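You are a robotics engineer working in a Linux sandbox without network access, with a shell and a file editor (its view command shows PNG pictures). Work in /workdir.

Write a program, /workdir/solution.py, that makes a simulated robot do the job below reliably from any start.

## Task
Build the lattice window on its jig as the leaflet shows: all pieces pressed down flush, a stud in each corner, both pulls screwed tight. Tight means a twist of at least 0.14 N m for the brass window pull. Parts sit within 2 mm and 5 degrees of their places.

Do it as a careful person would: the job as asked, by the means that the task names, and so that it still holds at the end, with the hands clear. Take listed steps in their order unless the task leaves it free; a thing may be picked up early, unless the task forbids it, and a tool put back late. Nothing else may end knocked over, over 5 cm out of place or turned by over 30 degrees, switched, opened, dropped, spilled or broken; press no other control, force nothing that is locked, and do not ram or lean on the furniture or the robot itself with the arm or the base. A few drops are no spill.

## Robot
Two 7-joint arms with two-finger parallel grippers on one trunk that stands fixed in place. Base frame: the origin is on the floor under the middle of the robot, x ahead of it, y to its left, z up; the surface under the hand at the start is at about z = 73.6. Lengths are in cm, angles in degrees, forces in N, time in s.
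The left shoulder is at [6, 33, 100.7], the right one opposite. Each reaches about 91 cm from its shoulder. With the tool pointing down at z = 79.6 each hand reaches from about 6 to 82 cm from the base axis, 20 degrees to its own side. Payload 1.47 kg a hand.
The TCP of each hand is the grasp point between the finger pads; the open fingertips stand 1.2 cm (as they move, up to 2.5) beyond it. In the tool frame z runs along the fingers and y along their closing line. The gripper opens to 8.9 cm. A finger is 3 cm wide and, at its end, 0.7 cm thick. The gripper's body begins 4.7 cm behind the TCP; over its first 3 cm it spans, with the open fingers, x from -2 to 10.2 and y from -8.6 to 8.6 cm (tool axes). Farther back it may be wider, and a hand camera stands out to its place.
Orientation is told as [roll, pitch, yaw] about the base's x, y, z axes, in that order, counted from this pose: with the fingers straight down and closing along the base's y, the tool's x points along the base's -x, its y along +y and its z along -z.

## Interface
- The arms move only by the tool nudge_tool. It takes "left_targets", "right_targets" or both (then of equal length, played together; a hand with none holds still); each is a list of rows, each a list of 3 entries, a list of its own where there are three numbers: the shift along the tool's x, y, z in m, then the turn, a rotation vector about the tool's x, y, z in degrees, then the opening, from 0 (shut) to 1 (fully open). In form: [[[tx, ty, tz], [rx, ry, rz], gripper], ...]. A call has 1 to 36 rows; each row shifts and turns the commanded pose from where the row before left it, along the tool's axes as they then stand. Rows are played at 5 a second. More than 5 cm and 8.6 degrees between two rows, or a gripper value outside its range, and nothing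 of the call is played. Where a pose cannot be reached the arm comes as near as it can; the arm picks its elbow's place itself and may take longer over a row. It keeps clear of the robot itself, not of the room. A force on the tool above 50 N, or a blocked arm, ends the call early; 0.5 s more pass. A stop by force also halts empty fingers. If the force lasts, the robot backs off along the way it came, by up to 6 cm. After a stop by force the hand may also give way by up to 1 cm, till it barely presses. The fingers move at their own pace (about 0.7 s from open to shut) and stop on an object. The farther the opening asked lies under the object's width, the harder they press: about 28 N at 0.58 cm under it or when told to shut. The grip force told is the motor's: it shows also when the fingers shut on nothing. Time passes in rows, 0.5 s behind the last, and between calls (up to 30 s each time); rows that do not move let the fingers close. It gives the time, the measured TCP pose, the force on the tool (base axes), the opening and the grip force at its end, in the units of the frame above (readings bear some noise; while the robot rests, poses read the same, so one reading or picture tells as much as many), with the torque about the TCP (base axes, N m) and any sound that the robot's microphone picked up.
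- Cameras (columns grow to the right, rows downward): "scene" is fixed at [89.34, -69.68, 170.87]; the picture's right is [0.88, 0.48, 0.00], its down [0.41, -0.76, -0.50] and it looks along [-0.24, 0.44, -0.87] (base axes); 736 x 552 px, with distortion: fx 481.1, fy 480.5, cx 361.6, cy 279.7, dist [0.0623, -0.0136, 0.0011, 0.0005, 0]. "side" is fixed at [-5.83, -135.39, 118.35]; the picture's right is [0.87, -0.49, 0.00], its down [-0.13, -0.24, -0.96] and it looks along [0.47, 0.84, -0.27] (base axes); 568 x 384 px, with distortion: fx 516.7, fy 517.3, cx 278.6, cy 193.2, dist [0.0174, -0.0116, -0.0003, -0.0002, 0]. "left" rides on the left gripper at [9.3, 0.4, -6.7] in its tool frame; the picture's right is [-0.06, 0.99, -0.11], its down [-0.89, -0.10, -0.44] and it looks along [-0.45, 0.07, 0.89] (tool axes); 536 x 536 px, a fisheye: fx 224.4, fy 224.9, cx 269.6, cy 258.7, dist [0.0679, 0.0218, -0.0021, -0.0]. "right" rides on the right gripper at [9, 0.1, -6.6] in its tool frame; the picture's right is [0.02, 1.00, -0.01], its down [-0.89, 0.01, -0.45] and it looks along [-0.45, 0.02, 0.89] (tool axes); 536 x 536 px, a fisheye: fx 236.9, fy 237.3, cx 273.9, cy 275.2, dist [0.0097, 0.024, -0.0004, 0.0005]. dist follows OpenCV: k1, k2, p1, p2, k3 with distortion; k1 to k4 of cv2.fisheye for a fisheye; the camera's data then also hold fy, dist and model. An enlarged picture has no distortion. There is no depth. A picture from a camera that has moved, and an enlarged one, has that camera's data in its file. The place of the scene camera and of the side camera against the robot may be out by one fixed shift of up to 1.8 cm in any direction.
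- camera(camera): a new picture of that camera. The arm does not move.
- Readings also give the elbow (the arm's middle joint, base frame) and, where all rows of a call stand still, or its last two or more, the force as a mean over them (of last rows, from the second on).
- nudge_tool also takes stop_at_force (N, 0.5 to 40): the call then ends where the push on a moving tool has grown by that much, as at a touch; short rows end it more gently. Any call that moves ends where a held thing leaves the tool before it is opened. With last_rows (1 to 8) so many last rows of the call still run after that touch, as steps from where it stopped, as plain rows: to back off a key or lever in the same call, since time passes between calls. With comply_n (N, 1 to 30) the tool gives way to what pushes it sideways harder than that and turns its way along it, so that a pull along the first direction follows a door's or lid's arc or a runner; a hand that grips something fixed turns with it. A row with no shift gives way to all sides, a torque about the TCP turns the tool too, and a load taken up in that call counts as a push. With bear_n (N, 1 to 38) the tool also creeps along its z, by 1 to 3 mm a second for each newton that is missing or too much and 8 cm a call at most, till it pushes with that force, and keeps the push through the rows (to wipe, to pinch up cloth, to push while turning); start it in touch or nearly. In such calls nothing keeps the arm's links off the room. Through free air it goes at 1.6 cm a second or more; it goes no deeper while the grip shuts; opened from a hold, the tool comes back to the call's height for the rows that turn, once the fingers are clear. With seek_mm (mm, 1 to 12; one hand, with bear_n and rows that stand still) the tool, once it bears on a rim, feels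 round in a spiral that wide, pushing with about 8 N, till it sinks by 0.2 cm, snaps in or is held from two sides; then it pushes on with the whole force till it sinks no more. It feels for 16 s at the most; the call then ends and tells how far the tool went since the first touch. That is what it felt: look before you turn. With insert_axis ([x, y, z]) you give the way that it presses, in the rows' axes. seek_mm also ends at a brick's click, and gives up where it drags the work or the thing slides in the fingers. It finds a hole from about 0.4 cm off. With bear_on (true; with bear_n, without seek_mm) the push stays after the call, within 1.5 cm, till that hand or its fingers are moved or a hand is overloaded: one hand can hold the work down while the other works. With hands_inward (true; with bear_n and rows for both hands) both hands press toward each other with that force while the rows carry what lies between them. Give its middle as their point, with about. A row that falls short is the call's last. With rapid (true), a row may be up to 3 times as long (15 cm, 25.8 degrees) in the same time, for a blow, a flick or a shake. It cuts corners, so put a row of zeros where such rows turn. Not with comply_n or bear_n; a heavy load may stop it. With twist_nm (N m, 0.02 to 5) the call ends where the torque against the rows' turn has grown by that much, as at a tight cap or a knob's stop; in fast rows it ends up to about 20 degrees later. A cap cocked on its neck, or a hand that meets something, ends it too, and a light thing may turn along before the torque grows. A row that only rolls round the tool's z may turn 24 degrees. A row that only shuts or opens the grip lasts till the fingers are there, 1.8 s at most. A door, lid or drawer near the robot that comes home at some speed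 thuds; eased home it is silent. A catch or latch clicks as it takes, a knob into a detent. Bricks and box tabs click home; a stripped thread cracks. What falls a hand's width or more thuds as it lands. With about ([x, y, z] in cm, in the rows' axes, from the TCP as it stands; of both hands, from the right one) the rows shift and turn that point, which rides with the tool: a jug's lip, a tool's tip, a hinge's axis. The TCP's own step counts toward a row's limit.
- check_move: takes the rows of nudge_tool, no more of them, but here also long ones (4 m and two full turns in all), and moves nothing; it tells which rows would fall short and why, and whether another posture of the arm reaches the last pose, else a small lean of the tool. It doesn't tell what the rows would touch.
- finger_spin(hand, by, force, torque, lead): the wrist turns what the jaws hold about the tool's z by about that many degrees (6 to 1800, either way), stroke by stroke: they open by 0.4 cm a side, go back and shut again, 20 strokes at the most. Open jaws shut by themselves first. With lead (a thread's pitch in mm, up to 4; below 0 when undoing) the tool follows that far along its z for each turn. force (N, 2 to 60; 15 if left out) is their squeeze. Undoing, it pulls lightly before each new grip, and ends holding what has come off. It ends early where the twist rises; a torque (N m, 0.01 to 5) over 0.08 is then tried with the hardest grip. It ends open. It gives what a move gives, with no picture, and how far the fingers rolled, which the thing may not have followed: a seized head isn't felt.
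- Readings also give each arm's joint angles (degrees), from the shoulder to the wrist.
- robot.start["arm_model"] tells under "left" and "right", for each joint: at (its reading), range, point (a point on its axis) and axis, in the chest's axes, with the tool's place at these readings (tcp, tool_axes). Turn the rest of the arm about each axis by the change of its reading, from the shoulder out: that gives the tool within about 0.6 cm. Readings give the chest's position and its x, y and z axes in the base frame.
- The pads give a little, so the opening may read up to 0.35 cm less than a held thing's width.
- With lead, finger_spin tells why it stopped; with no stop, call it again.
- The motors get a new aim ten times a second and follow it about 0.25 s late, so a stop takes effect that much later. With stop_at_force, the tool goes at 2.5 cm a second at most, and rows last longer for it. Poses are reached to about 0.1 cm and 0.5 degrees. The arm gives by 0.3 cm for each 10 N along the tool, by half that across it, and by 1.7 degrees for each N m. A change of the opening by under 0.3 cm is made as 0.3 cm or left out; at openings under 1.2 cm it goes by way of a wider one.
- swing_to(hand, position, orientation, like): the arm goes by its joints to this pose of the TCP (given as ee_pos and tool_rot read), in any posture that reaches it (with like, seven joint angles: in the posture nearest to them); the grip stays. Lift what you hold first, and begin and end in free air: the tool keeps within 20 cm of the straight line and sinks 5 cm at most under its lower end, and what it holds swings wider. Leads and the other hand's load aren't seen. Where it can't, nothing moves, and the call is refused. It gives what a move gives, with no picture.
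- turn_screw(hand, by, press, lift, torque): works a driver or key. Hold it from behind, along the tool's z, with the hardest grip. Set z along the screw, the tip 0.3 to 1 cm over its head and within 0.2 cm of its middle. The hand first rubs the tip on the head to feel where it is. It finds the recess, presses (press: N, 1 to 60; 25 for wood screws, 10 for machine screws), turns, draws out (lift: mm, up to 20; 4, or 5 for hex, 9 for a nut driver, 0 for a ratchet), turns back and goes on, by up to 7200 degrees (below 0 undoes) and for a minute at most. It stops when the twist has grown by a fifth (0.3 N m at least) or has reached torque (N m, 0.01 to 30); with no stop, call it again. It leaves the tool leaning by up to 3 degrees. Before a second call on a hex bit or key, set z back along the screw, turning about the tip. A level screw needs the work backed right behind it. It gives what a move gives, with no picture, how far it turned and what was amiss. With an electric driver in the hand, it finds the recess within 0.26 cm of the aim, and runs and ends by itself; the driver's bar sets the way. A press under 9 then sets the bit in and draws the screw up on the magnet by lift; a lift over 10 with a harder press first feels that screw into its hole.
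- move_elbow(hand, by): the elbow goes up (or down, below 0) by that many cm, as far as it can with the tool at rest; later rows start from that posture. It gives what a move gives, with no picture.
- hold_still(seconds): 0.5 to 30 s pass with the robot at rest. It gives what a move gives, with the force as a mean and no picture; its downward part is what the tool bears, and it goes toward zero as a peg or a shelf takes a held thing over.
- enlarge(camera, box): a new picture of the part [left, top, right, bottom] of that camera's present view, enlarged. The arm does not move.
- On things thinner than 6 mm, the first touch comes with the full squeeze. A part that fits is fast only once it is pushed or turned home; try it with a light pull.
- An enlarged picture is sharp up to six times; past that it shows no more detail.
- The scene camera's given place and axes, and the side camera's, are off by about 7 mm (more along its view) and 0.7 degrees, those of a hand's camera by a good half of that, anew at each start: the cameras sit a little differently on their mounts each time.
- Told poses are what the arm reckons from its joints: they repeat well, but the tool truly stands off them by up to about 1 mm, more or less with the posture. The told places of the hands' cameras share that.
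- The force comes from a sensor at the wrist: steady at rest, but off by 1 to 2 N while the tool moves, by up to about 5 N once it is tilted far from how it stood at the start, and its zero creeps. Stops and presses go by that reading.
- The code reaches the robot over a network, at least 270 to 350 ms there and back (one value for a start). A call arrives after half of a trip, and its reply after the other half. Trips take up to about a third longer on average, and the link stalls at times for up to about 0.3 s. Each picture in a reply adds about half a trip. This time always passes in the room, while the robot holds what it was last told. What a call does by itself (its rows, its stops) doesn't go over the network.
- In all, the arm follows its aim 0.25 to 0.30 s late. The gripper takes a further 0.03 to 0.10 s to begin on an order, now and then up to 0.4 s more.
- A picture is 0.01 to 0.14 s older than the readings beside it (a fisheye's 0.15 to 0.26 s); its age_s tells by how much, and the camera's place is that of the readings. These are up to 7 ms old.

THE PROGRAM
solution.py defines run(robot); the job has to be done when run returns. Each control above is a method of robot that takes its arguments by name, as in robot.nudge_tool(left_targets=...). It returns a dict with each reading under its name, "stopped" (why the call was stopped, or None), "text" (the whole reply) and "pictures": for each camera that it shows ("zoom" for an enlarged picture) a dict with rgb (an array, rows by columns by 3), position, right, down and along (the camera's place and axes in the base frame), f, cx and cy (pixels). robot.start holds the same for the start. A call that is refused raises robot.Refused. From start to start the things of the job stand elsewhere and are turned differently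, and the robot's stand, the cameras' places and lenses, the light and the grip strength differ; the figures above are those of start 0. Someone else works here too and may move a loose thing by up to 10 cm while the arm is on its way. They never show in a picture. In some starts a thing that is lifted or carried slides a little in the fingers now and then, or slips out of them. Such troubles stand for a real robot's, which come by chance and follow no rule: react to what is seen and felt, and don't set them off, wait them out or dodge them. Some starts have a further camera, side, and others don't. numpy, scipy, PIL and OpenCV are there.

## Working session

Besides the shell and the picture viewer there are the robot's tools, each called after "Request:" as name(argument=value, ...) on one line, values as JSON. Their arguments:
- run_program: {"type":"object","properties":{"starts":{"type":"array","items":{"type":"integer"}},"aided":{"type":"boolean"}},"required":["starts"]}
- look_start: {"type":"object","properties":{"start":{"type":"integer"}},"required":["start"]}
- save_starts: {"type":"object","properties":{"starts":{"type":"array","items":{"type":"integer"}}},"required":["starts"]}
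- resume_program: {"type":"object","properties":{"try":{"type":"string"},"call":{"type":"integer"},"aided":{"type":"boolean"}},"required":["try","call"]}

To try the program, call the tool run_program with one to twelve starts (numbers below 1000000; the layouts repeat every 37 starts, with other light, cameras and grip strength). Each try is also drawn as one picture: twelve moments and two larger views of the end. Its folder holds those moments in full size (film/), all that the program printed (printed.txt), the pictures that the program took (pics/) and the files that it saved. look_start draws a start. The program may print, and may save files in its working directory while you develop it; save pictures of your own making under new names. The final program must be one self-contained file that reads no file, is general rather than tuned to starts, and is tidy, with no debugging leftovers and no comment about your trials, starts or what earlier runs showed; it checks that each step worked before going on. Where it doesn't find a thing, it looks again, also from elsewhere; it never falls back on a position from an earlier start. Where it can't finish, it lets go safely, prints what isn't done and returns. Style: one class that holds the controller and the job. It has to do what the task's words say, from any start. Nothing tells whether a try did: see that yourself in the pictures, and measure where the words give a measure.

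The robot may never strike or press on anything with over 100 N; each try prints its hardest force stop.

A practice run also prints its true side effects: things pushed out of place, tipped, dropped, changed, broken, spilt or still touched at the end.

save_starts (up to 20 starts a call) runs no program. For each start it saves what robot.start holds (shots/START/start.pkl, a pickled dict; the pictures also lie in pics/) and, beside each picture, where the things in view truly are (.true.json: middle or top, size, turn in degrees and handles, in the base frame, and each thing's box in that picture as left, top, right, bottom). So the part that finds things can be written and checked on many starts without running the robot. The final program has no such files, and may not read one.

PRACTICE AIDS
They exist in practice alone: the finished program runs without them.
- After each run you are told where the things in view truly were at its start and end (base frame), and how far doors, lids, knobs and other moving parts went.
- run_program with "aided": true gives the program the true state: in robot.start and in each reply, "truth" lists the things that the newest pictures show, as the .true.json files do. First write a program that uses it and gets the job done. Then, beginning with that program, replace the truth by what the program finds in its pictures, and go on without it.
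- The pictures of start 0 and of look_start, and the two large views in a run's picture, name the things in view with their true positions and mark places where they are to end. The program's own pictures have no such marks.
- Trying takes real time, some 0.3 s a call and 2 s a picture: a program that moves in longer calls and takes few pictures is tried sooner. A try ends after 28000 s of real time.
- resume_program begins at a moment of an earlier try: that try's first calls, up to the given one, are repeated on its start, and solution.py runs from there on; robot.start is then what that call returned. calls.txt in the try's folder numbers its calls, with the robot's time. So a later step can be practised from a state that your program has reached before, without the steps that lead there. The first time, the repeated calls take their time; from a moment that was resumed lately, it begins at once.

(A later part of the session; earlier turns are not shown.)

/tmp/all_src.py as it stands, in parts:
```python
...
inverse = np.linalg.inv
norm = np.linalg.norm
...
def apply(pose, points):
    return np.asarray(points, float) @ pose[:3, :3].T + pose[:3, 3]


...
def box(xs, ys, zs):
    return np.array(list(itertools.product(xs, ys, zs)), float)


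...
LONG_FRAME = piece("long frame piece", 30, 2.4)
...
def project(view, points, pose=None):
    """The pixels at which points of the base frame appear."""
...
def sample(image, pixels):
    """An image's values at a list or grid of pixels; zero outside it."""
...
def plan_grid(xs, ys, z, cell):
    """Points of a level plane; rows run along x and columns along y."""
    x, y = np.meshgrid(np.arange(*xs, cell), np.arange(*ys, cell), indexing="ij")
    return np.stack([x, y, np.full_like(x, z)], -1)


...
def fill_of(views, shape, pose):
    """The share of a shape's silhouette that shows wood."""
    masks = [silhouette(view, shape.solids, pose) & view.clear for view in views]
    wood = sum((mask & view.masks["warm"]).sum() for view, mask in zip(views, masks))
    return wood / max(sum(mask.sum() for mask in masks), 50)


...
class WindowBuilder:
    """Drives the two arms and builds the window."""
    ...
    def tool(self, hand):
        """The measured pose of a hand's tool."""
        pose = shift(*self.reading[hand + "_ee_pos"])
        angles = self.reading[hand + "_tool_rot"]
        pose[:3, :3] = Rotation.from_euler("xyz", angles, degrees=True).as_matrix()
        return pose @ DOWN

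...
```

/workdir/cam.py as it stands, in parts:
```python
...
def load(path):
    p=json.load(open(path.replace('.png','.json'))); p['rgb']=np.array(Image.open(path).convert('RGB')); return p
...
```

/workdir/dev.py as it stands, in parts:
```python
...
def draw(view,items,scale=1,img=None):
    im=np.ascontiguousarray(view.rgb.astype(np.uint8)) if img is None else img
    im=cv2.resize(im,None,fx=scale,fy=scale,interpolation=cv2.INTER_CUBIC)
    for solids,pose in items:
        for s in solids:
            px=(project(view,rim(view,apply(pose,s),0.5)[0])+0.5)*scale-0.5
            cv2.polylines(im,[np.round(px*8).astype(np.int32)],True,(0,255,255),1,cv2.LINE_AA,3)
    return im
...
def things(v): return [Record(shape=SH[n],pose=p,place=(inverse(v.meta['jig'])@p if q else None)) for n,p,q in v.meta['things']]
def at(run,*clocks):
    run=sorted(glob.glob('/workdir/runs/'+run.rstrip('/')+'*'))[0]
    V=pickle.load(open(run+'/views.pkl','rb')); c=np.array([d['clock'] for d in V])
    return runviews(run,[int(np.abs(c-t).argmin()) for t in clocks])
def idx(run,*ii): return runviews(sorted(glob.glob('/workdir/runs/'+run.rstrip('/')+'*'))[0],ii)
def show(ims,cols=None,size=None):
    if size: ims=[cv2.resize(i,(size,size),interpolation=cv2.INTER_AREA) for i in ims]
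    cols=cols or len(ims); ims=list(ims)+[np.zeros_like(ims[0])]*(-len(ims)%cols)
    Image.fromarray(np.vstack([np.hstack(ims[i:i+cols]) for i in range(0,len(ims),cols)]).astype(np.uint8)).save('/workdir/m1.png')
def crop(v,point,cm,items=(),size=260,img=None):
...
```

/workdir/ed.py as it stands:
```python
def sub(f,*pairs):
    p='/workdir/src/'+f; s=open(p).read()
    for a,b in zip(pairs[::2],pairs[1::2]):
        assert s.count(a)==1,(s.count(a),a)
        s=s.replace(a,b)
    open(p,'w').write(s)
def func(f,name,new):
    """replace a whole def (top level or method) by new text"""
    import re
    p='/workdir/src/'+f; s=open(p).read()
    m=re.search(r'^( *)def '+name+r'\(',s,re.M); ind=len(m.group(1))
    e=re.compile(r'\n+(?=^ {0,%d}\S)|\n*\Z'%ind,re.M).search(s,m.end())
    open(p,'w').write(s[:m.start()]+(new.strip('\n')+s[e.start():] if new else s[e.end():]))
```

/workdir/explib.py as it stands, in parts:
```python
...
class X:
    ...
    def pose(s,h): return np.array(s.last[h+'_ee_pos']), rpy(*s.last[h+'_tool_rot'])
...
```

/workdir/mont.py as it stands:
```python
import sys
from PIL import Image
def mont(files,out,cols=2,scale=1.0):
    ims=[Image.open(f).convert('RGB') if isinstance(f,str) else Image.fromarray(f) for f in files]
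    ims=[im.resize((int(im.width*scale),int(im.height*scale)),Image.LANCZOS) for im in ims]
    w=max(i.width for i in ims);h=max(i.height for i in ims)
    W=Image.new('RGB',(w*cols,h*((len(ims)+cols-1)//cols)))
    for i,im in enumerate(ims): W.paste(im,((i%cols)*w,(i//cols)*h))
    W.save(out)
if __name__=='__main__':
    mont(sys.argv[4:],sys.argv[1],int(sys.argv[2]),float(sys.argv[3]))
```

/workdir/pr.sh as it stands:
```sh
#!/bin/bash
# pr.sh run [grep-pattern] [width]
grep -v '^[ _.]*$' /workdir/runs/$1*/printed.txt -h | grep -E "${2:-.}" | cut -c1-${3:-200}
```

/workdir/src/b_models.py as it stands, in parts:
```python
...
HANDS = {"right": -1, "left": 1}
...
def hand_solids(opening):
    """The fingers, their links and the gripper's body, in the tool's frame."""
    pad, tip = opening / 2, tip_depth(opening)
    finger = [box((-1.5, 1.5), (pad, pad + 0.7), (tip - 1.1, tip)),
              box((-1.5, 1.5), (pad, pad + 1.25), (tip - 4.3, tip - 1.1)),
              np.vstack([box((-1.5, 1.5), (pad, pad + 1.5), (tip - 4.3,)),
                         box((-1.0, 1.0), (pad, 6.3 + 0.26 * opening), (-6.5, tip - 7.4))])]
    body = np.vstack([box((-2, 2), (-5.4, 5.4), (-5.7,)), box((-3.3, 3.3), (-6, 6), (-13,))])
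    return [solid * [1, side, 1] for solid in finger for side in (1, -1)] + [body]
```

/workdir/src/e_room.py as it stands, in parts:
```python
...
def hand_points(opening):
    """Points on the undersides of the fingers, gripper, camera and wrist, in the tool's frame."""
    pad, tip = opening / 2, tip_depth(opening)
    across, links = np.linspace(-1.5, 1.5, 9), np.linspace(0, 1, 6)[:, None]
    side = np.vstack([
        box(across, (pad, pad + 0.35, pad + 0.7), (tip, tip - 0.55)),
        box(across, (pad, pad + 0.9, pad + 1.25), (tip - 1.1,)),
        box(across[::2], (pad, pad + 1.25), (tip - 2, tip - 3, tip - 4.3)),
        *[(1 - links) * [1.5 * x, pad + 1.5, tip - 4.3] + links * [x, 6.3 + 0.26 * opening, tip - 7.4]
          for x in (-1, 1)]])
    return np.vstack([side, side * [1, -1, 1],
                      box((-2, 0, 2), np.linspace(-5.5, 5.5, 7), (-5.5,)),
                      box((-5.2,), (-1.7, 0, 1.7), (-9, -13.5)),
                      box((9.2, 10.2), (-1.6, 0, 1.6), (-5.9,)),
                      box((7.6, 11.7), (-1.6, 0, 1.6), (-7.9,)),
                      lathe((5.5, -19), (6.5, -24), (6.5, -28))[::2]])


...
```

```bash
cd /workdir && cat > t5.py <<'E'
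from dev import *
v=at('022_start7',527)[0]
T=things(v); t=[t for t in T if t.shape is LONG_FRAME and t.place is None][0]
print(fill_of([v],t.shape,t.pose), v.level)
w=at('022_start7',266)[0]
m=lambda v:np.dstack([v.masks['warm']*255]*3)
show([draw(v,[(t.shape.solids,t.pose)]),m(v)],2)
for y in (40,100,160,220,280): print(y,v.rgb[y,268], v.channels['warm'][y,268], v.rgb[y,200], v.channels['warm'][y,200])
E
python3 t5.py; ./pr.sh 022_start7 . 130 | head -32
```

```text
0.8793032364460935 100.0
40 [76.89 84.06 75.64] 0.70879364 [74.6  81.02 72.11] 1.9775162
100 [75.   82.46 74.09] 0.38106537 [67.37 73.03 63.94] 2.9803085
160 [65.6  72.49 63.95] 1.1951599 [59.8  64.96 56.87] 2.5225601
220 [24.14 29.3  22.67] 1.3038387 [48.23 52.58 43.59] 4.33696
280 [62.41 33.91  8.97] 53.366985 [55.86 59.9  52.61] 2.8718185
[18] jig [70.05  6.39 75.15] 2.25 1.0
[39] touch 75.65 75.55
[41] calibrated right [69.6   6.35 75.55] 1.92 [ 0.22  0.3  -0.38] [-0.43 -0.37  0.17] 0.98
[66] touch 75.55 75.58
[68] calibrated left [69.64  6.47 75.58] 2.0 [ 0.19 -0.08  0.14] [ 0.   -0.15 -0.09] 0.99
[99] leaflet 0.4 86.28 -4.01 6.75
[116] inspect pull [ 51.02 -19.65   1.16] [ 0.61  0.79 -0.11] 0.3 views 17
[125] inspect pull [62.28 -0.02  3.6 ] [0. 0. 1.] 0.95 views 20
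[125]   guess 0.69
[144] inspect pull [80.5  25.84  1.54] [ 0.66  0.16 -0.74] 0.56 views 23
[154] inspect pull [47.7  29.04  1.17] [-0.95 -0.27  0.15] 0.56 views 26
[170] inspect stud [ 49.76 -11.11   2.  ] [0. 0. 1.] 0.92 views 29
[170]   guess 0.63
[185] inspect stud [47.65 14.35  2.01] [0. 0. 1.] 0.94 views 32
[185]   guess 0.6
[198] inspect stud [55.89 -8.25  1.98] [0. 0. 1.] 0.92 views 35
[198]   guess 0.6
[207] inspect stud [56.66 -0.47  1.94] [0. 0. 1.] 0.9 views 38
[207]   guess 0.55
[207] survey missing [('pull', 1)] views 7
[207] move pull 5.09 from [62.28 -0.02 77.9 ] [0. 0. 1.] to [52.19 -1.72 75.78] [0. 0. 1.] 0 4.2
[207] take pull right (210, 0, 0, 0.75, 0.5) 4.2
[224]   closed  2.52 [ 0.02 -0.02 -0.  ]
[229]   in hand [-0.16  0.    0.04] [-0.05  3.67  0.  ] 0.51
[229]   hole [-0.02 -0.04 -0.  ] 1.0 view 43
[235]   lowered [0.   0.   0.05] of 0.8 [-0.4, 0.8, 0.5]
[247] inspect pull [52.27 -1.77  3.82] [0. 0. 1.] 0.9 views 44
[247] plan long frame piece 2.11 [-9.8  0.   0. ] 0
[247] take long frame piece left (11.0, 180, 19, 1.35, 0.5) 4.0
[260]   seen [-0.07  0.07 -0.01] [-0.    0.01 -0.09] 0.78 0
[266]   seen [-0.01 -0.02 -0.01] [0.01 0.01 0.05] 0.59 0
[266] SETBACK 1 
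```

View /workdir/m1.png

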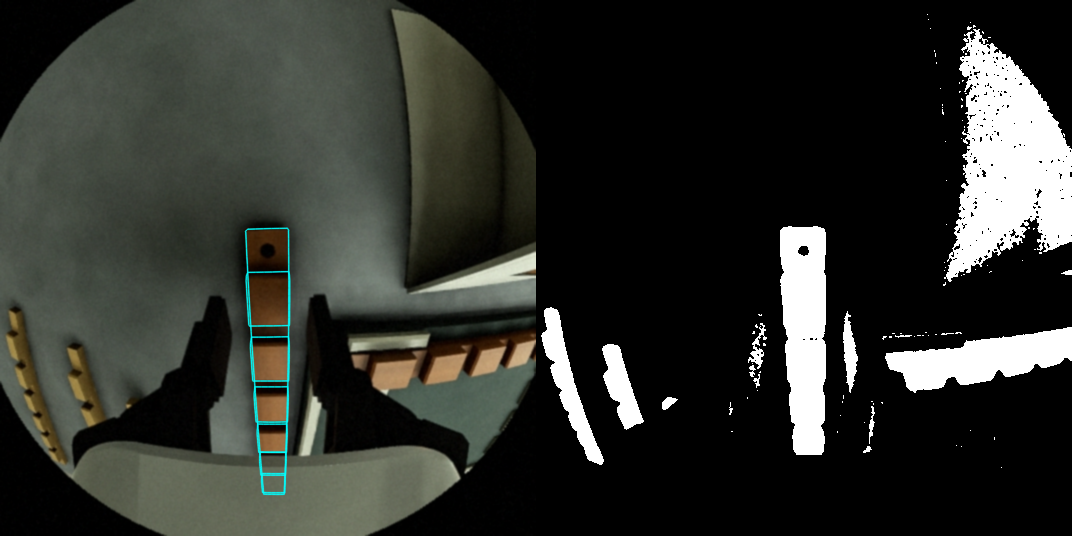

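```bash
cd /workdir && cat > t5.py <<'E'
from dev import *
v=at('022_start7',527)[0]
print('cam in tool',(inverse(v.tool)@v.pose)[:3,3])
for z in (-4.7,-5,-5.3,-5.7,-6): print(z,[project(v,apply(v.tool,[x,0,z]))[1].round() for x in (-2,0,2,2.5,3)])
ims=[]
for i,h in ((17,[51.02,-19.65,1.16]),(23,[80.5,25.84,1.54]),(26,[47.7,29.04,1.17])):
    for v in idx('022_start7',i,i+1,i+2): ims.append(crop(v,np.array(h)+v.meta['table']*Z,5,[(t.shape.solids,t.pose) for t in things(v)],size=200))
vs=idx('022_start7',*range(7,17)); m=vs[0].meta
grid=plan_grid((30,100),(-75,85),m['table']+0.9,1/11.25)
acc=0;n=0
for v in vs:
    px=project(v,grid); w=(sample(v.clear,px)>0.99)/ (1+norm(grid[...,:2]-v.pose[:2,3],axis=2))**6; acc=acc+sample(v.rgb,px)*w[...,None]; n=n+w
plan=(acc/np.maximum(n,1e-30)[...,None])[::-1,::-1]
Image.fromarray(np.vstack([np.hstack(ims),plan[:,:1800]]).astype(np.uint8)).save('m1.png')
E
python3 t5.py
```

```text
cam in tool [ 8.84  0.42 -6.01]
-4.7 [np.float64(477.0), np.float64(470.0), np.float64(458.0), np.float64(454.0), np.float64(450.0)]
-5 [np.float64(485.0), np.float64(479.0), np.float64(470.0), np.float64(467.0), np.float64(463.0)]
-5.3 [np.float64(493.0), np.float64(488.0), np.float64(482.0), np.float64(480.0), np.float64(477.0)]
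-5.7 [np.float64(503.0), np.float64(501.0), np.float64(498.0), np.float64(497.0), np.float64(496.0)]
-6 [np.float64(511.0), np.float64(511.0), np.float64(511.0), np.float64(511.0), np.float64(511.0)]
```

View /workdir/m1.png

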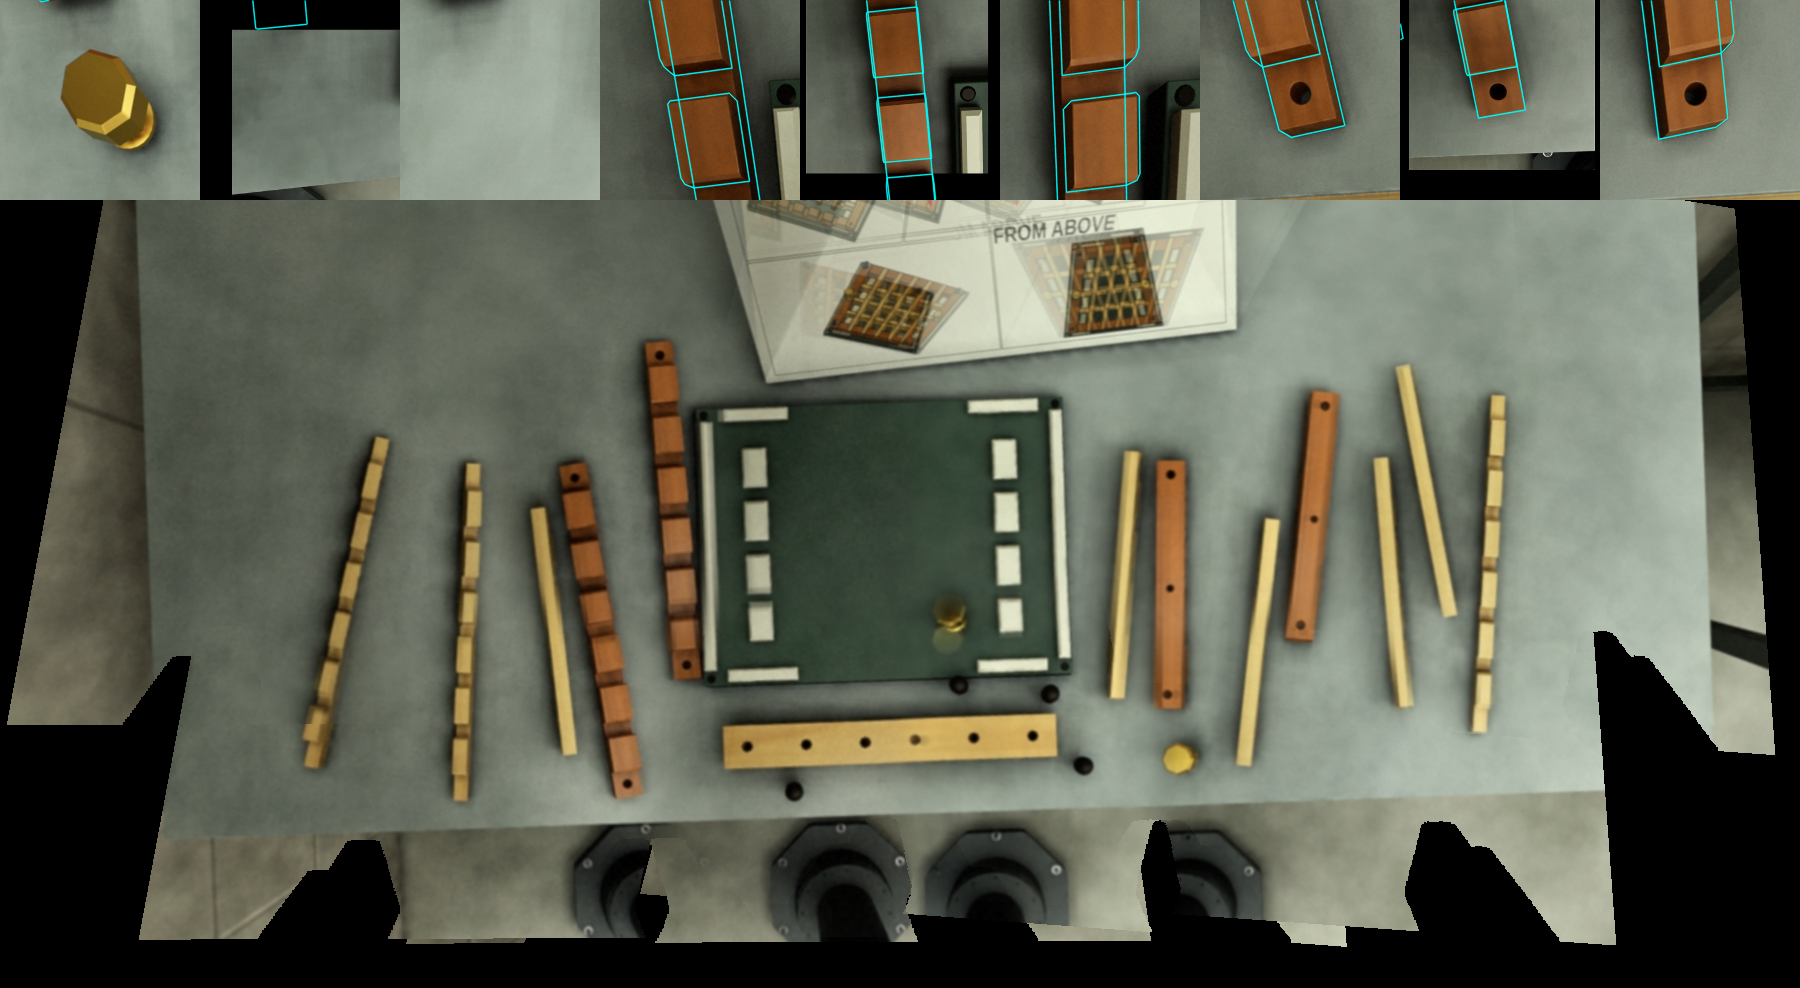

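```bash
cd /workdir && python3 - <<'E'
from ed import *
sub('b_models.py','box((-2, 2), (-5.4, 5.4), (-5.7,))','box((-2.2, 2.2), (-5.4, 5.4), (-4.7,))')
sub('e_room.py','np.linspace(-5.5, 5.5, 7), (-5.5,))','np.linspace(-5.5, 5.5, 7), (-4.8,))')
E
cat > t5.py <<'E'
from dev import *
ims=[]
for s in (0,3,4,5,7,18):
    st=pickle.load(open(f'shots/{s}/start.pkl','rb')); b=WindowBuilder(Record(start=st,camera=lambda camera:st))
    for h in HANDS:
        v=b.lens[h]; ims.append(draw(v,[(hand_solids(8.9),b.tool(h))])[270:])
show([cv2.resize(i,None,fx=.7,fy=.7,interpolation=cv2.INTER_AREA) for i in ims],4)
E
python3 t5.py
```

```text
(no output)
```

View /workdir/m1.png

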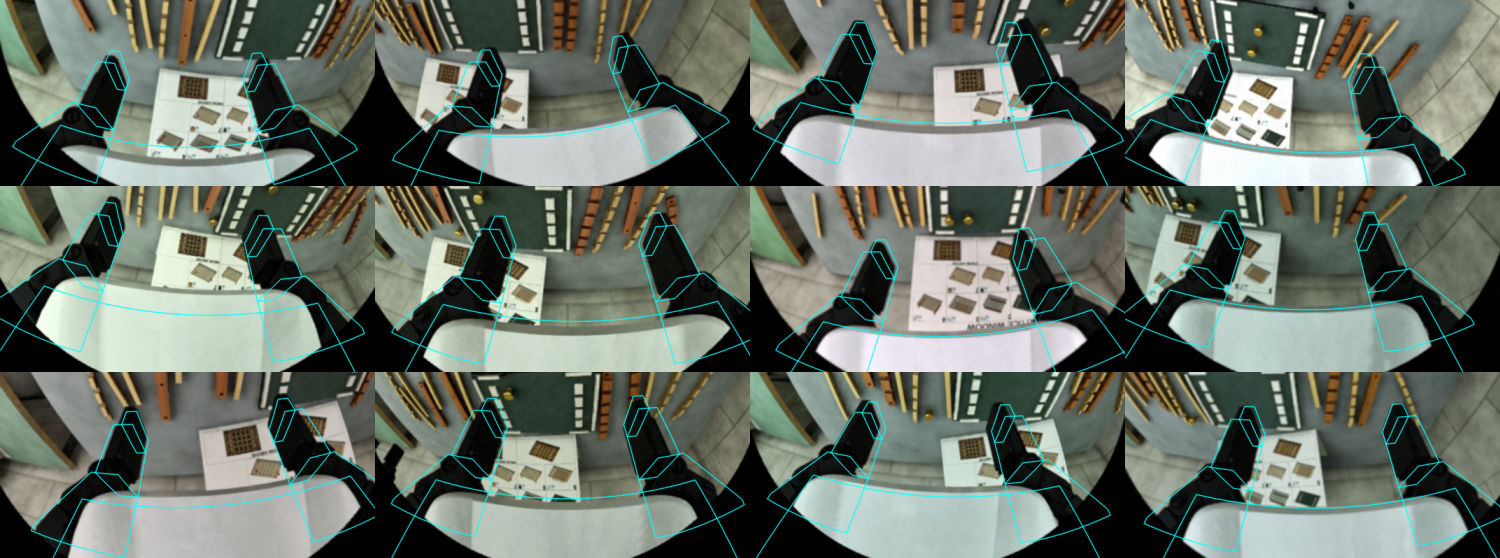

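```bash
cd /workdir && sed -i 's/(-5.4, 5.4), (-4.7,))/(-5.4, 5.4), (-4.5,))/' src/b_models.py && w(){ ./pr.sh $1 . 140 | awk -v a=$2 -v b=$3 '{t=substr($1,2)+0} t>=a && t<=b' | grep -vE "jig seen|guess|hole" | tr -s ' '; }; echo S3; ./pr.sh 022_start3 "inspect stud" | tr -s ' ' | head -5; echo S4; w 022_start4 1340 1950 | grep -vE "closed|in hand|missing"; echo S0;  w 022_start0 985 1060
```

```text
S3
[139] inspect stud [44.74 2.36 0.72] [ 0.49 -0.87 -0.03] 0.89 views 23
[156] inspect stud [50.94 21.71 2.02] [0. 0. 1.] 0.96 views 26
[167] inspect stud [53.44 12.7 2. ] [0. 0. 1.] 0.93 views 29
[178] inspect stud [46.97 21.87 2.03] [0. 0. 1.] 0.96 views 32
S4
[1342] press left [ 9.8 13.8 3.25] pitch 30.0 proud -0.17 [-1.1, 1.1, 0.4] None
[1343] move pull 0.04 from [52.96 -1.76 77.81] [0. 0. 1.] to [ 69.72 -24.02 76.46] [0. 0. 1.] 0 4.2
[1343] take pull right (210, 0, 0, 0.75, 0.5) 4.2
[1356] seen [0.59 0.15 0. ] [0. 0. 0.] 0.6 False
[1356] SETBACK 1 
[1404] inspect pull [52.94 -1.73 3.78] [0. 0. 1.] 0.81 views 159
[1404] move pull 0.04 from [52.94 -1.73 77.81] [0. 0. 1.] to [ 69.72 -24.02 76.46] [0. 0. 1.] 0 4.2
[1404] take pull right (210, 0, 0, 0.75, 0.5) 4.2
[1418] seen [0.49 0.09 0. ] [0. 0. 0.] 0.4 False
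[1418] SETBACK 2 
[1466] inspect pull [52.96 -1.74 3.74] [0. 0. 1.] 0.8 views 173
[1466] move pull 0.53 from [52.96 -1.74 77.81] [0. 0. 1.] to [ 69.72 -24.02 76.46] [0. 0. 1.] 0 4.2
[1466] take pull right (255, 0, 0, 0.75, 0.5) 4.2
[1481] seen [0.59 0.59 0. ] [0. 0. 0.] 0.77 False
[1481] SETBACK 3 
[1534] inspect pull [52.97 -1.74 3.74] [0. 0. 1.] 0.81 views 187
[1534] move pull 0.62 from [52.97 -1.74 77.81] [0. 0. 1.] to [ 69.72 -24.02 76.46] [0. 0. 1.] 0 4.2
[1534] take pull right (195, 5, 0, 0.75, 0.5) 4.2
[1549] seen [0.59 0.11 0. ] [0. 0. 0.] 0.48 False
[1549] SETBACK 4 
[1598] inspect pull [52.99 -1.72 3.7 ] [0. 0. 1.] 0.79 views 201
[1598] move pull 0.67 from [52.99 -1.72 77.81] [0. 0. 1.] to [ 69.72 -24.02 76.46] [0. 0. 1.] 0 4.2
[1598] take pull right (210, 10, 0, 0.75, 0.46) 4.2
[1612] seen [0.59 0.16 0. ] [0. 0. 0.] 0.75 False
[1612] SETBACK 5 
[1660] inspect pull [52.91 -1.74 3.78] [0. 0. 1.] 0.81 views 215
[1660] move pull 0.66 from [52.91 -1.74 77.81] [0. 0. 1.] to [ 69.72 -24.02 76.46] [0. 0. 1.] 0 4.2
[1660] take pull right (195, 0, 0, 0.75, 0.5) 4.2
[1676] seen [0.44 0.02 0. ] [0. 0. 0.] 0.48 False
[1676] SETBACK 6 
[1725] inspect pull [52.98 -1.76 3.75] [0. 0. 1.] 0.81 views 229
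[1725] move pull 0.66 from [52.98 -1.76 77.81] [0. 0. 1.] to [ 69.72 -24.02 76.46] [0. 0. 1.] 0 4.2
[1725] take pull right (210, 0, 0, 0.75, 0.5) 4.2
[1740] seen [0.59 0.29 0. ] [0. 0. 0.] 0.5 False
[1740] SETBACK 7 
[1791] inspect pull [52.98 -1.73 3.76] [0. 0. 1.] 0.8 views 243
[1791] move pull 0.93 from [ 75.03 -28.49 76.61] [0. 0. 1.] to [ 69.72 -24.02 76.46] [0. 0. 1.] 0 4.2
[1791] take pull right (90, 0, 0, 0.75, 0.5) 3.7
[1830] lowered [0.04 0.05 0.49] of 0.8 [-0.1, 0.1, 0.1]
[1833] screw right 0.0 180
S0
[994] seen [-0.59 0.31 0. ] [-0. 0. -0.] 0.69 False
[994] SETBACK 1 
[1043] inspect pull [55.66 9.76 1.31] [-0.62 0.78 -0. ] 0.94 views 94
[1043] survey missing [] views 84
[1043] move pull 4.26 from [55.66 9.76 74.86] [-0.62 0.78 -0. ] to [67.91 4.06 75.82] [0. 0. 1.] 0.02 4.2
[1043] take pull right (180, 55, 0, 0.3, 0.42) 4.2
```

```bash
cd /workdir && wc -l src/*.py && cat build.sh devhooks.py
```

```text
   92 src/a_geometry.py
  105 src/b_models.py
  175 src/c_vision.py
  333 src/d_finding.py
   87 src/e_room.py
  312 src/f_control.py
  337 src/g_pieces.py
  197 src/h_small.py
  121 src/i_job.py
 1759 total
#!/bin/bash
# usage: build.sh [extra-main.py [checkpoint.pkl]]  (dev build with logging)
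cd /workdir; cat src/*.py $1 devhooks.py > solution.py
[ -n "$2" ] && echo "_CK='$(base64 -w0 $2)'" >> solution.py
python3 -m py_compile solution.py


import pickle as _pk, os as _os
np.set_printoptions(precision=2, suppress=True, linewidth=200, legacy="1.25")
_B = []
_V = []
def log(*a):
    print("[%.0f]" % (_B[0].reading["clock"] if _B else 0), *[round(x, 2) if isinstance(x, float) else x for x in a])
def keep(b, view):
    if not _B: _B.append(b)
    _V.append(dict(pose=view.pose, told=view.told, tool=view.tool, clear=np.packbits(view.clear), clock=b.reading["clock"], f=view.lens["f"], cx=view.lens["cx"],
                   jig=b.jig, table=b.table, things=[(t.shape.name, t.pose, t.place is not None) for t in b.things], err=dict(b.mount_error), leaflet=b.leaflet))
    view.index = len(_V) - 1
_run = run
def run(robot):
    try:
        _run(robot)
    finally:
        _pk.dump(_V, open("views.pkl", "wb"))
    print(" " * 2450 + ".")
def checkpoint(b, name):
    d = {k: v for k, v in b.__dict__.items() if k not in ("robot", "reading", "lens", "things")}
    d["things"] = [(t.shape.name, t.pose, t.place, getattr(t, "rough", None)) for t in b.things]
    _pk.dump(d, open("ck_%s.pkl" % name, "wb")); log("CHECKPOINT", name, b.reading["clock"])
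def restore(robot):
    import base64
    b = WindowBuilder(robot); d = _pk.loads(base64.b64decode(_CK)); _B.append(b)
    S = {s.name: (s, p) for s, p in STEPS + [(RACK, [])]}
    d["things"] = [Record(shape=S[n][0], pose=p, rough=r, place=None if q is None else [x for x in S[n][1] if np.allclose(x, q, atol=0.5)][0]) for n, p, q, r in d["things"]]
    b.__dict__.update(d); return b
```

```bash
cd /workdir && cat src/a_geometry.py src/b_models.py
```

```text
"""Builds the lattice window on its jig with a two-armed robot.

Lengths are in cm, angles in degrees and poses are 4 x 4 matrices. Every part
is a set of convex solids, and is located by fitting its outline to the
pictures of the hand cameras.
"""
import functools
import itertools
import operator
from types import SimpleNamespace as Record

import cv2
import numpy as np
from scipy import ndimage
from scipy.optimize import linear_sum_assignment
from scipy.spatial.distance import cdist
from scipy.spatial.transform import Rotation

X, Y, Z = np.eye(3)
inverse = np.linalg.inv
norm = np.linalg.norm


# ---------------------------------------------------------------- geometry

def shift(x, y, z):
    pose = np.eye(4)
    pose[:3, 3] = x, y, z
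    return pose


def turn(vector):
    """The pose that turns by a rotation vector."""
    pose = np.eye(4)
    pose[:3, :3] = cv2.Rodrigues(np.radians(np.asarray(vector, float)))[0]
    return pose


def turn_of(pose):
    return Rotation.from_matrix(pose[:3, :3]).as_rotvec(degrees=True)


def turn_between(a, b):
    """The smallest rotation vector that takes direction a to direction b."""
    axis = np.cross(a, b)
    angle = np.degrees(np.arctan2(norm(axis), np.dot(a, b)))
    if norm(axis) < 1e-9:
        axis = np.cross(a, X if abs(a[0]) < 0.9 else Y)
    return axis / norm(axis) * angle


def angle_between(a, b):
    return norm(turn_between(a, b))


def heading(vector):
    return np.degrees(np.arctan2(vector[1], vector[0]))


def wrap(angle):
    return (angle + 180) % 360 - 180


def apply(pose, points):
    return np.asarray(points, float) @ pose[:3, :3].T + pose[:3, 3]


def raised(pose, height):
    return shift(0, 0, height) @ pose


def nudged(pose, change):
    """The pose shifted and turned by six numbers, in its own axes."""
    return pose @ shift(*change[:3]) @ turn(change[3:6])


def blend(start, goal, count):
    """So many evenly spaced poses after start, the last of them the goal."""
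    move, twist = goal[:3, 3] - start[:3, 3], turn_of(inverse(start) @ goal)
    return [shift(*move * k / count) @ start @ turn(twist * k / count) for k in range(1, count + 1)]


def box(xs, ys, zs):
    return np.array(list(itertools.product(xs, ys, zs)), float)


def lathe(*rings):
    """A round convex solid from (radius, height) rings."""
    angles = np.arange(20) * np.pi / 10
    return np.array([[r * np.cos(a), r * np.sin(a), z] for r, z in rings for a in angles])


# ---------------------------------------------------------------- the kit

HEIGHT = 1.8                                   # of every wooden piece
BOARD = 1.2                                    # the jig's board above the table
FLUSH = 0.25                                   # the most that a seated part may feel proud
TIGHT = 0.26                                   # N m, well over the 0.14 that a pull needs
MOST_SETBACKS = 9                              # for one part, before the robot gives up
LONG_TEETH = (-11.0, -6.6, -2.2, 2.2, 6.6, 11.0)
SHORT_TEETH = (-6.9, -2.3, 2.3, 6.9)
RACK_HOLES = [(x, 0.0, 2.2) for x in (-12.5, -7.5, -2.5, 2.5, 7.5, 12.5)]


def wooden(name, length, width, height, solids, teeth=()):
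    """A wooden shape: origin under its middle, x along it, z up as it is built in."""
    return Record(name=name, length=length, width=width, height=height, solids=solids,
                  teeth=teeth, turned=False, material="warm", spacing=0.4)


def piece(name, length, width):
    """A half-lapped piece; the long ones have their teeth on top, the short ones below."""
    teeth, back, crest = (LONG_TEETH, 0, HEIGHT) if length > 25 else (SHORT_TEETH, HEIGHT, 0)
    half, sides = (teeth[1] - teeth[0]) / 2 - 0.62, (-width / 2, width / 2)
    shoulder = crest + 0.2 * np.sign(back - crest)
    solids = [box((-length / 2, length / 2), sides, (back, HEIGHT / 2))]
    solids += [np.vstack([box((x - half, x + half), sides, (HEIGHT / 2, shoulder)),
                          box((x - half + 0.2, x + half - 0.2), sides, (crest,))]) for x in teeth]
    return wooden(name, length, width, HEIGHT, solids, teeth)


def turned(name, material, width, pin, head, depths, *sections):
    """A stud or pull: origin at the tip of its pin, z towards its head."""
    return Record(name=name, material=material, width=width, pin=pin, head=head,
                  grips=list(itertools.product((0, -0.9, 0.9), depths)),
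                  height=sections[-1][-1][1], solids=[lathe(*rings) for rings in sections],
                  turned=True, spacing=0.2)


def guide(xs, ys, bevelled_xs, bevelled_ys):
    """The bevelled top of one of the jig's white guides."""
    return np.vstack([box(xs, ys, (0.5,)), box(bevelled_xs, bevelled_ys, (0.8,))])


LONG_FRAME = piece("long frame piece", 30, 2.4)
LONG_BAR = piece("long lattice bar", 30, 1.2)
SHORT_FRAME = piece("short frame piece", 22, 2.4)
SHORT_BAR = piece("short lattice bar", 22, 1.2)
PIECES = (LONG_FRAME, LONG_BAR, SHORT_FRAME, SHORT_BAR)
RACK = wooden("rack", 29, 3.6, 2.2, [box((-14.5, 14.5), (-1.8, 1.8), (0, 2.2))])
STUD = turned("stud", "dark", 1.6, 1.5, 2.0, (0.6, 0.33, 0.08),
              [(0.22, 0), (0.39, 0.3), (0.39, 1.5)],
              [(0.79, 1.5), (0.79, 2.45), (0.58, 2.8), (0.2, 2.95)])
PULL = turned("pull", "warm", 2.5, 0.8, 2.35, (0.75, 0.3),
              [(0.22, 0), (0.3, 0.1), (0.3, 0.8)], [(1.1, 0.8), (1.1, 1.0)],
              [(0.5, 1.0), (0.5, 1.6)], [(1.02, 1.6), (1.26, 1.85), (1.26, 2.85), (1.02, 3.1)])

MOUTHS = [Record(solids=[lathe((radius, 0))], material="dark", spacing=0.1) for radius in (0.31, 0.4, 0.47)]
LEAFLET = [np.vstack([box((0.4,), (-21, 21), (0.6,)), box((17,), (-21, 21), (27,))])]

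# The jig's frame: origin on the middle of its board, x along the short pieces.
QUARTER = [guide((0.62, 3.98), (10, 12), (0.92, 3.68), (10.3, 11.7)),
           guide((5.22, 8.58), (10, 12), (5.52, 8.28), (10.3, 11.7)),
           guide((11.02, 12.02), (8, 14), (11.32, 11.72), (8.3, 13.7))]
END_GUIDE = guide((-11, 11), (15.02, 16.02), (-10.7, 10.7), (15.32, 15.72))
GUIDES = Record(solids=[solid * [a, b, 1] for solid in QUARTER for a in (1, -1) for b in (1, -1)]
                + [END_GUIDE, END_GUIDE * [1, -1, 1]], material="white", spacing=0.4)

# The leaflet's steps in their order: a shape and its places in the jig's frame.
STEPS = [
    (LONG_FRAME, [shift(x, 0, 0) @ turn(90 * Z) for x in (9.8, -9.8)]),
    (LONG_BAR, [shift(x, 0, 0) @ turn(90 * Z) for x in (4.6, 0, -4.6)]),
    (SHORT_FRAME, [shift(0, y, 0) for y in (-13.8, 13.8)]),
    (SHORT_BAR, [shift(0, y, 0) for y in (-8.8, -4.4, 0, 4.4, 8.8)]),
    (STUD, [shift(x, y, HEIGHT - STUD.pin) for x in (9.8, -9.8) for y in (-13.8, 13.8)]),
    (PULL, [shift(0, y, HEIGHT - PULL.pin) for y in (-13.8, 13.8)]),
]


# ---------------------------------------------------------------- the hand

HANDS = {"right": -1, "left": 1}
DOWN = np.diag([-1.0, 1, -1, 1])
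FULL_OPENING = 8.9


def tip_depth(opening):
    """How far the fingertips stand beyond the TCP."""
    return float(np.interp(opening, [0, 1.2, 2.4, 4, 6, 8.9], [2.41, 2.5, 2.5, 2.38, 2.1, 1.2]))


def tool_pose(position, yaw, pitch=0.0):
    """Fingers down; a positive pitch leans the wrist away from the camera's side."""
    return shift(*position) @ turn(yaw * Z) @ turn(pitch * Y) @ DOWN


def hand_solids(opening):
    """The fingers, their links and the gripper's body, in the tool's frame."""
    pad, tip = opening / 2, tip_depth(opening)
    finger = [box((-1.5, 1.5), (pad, pad + 0.7), (tip - 1.1, tip)),
              box((-1.5, 1.5), (pad, pad + 1.25), (tip - 4.3, tip - 1.1)),
              np.vstack([box((-1.5, 1.5), (pad, pad + 1.5), (tip - 4.3,)),
                         box((-1.0, 1.0), (pad, 6.3 + 0.26 * opening), (-6.5, tip - 7.4))])]
    body = np.vstack([box((-2.2, 2.2), (-5.4, 5.4), (-4.5,)), box((-3.3, 3.3), (-6, 6), (-13,))])
    return [solid * [1, side, 1] for solid in finger for side in (1, -1)] + [body]
```

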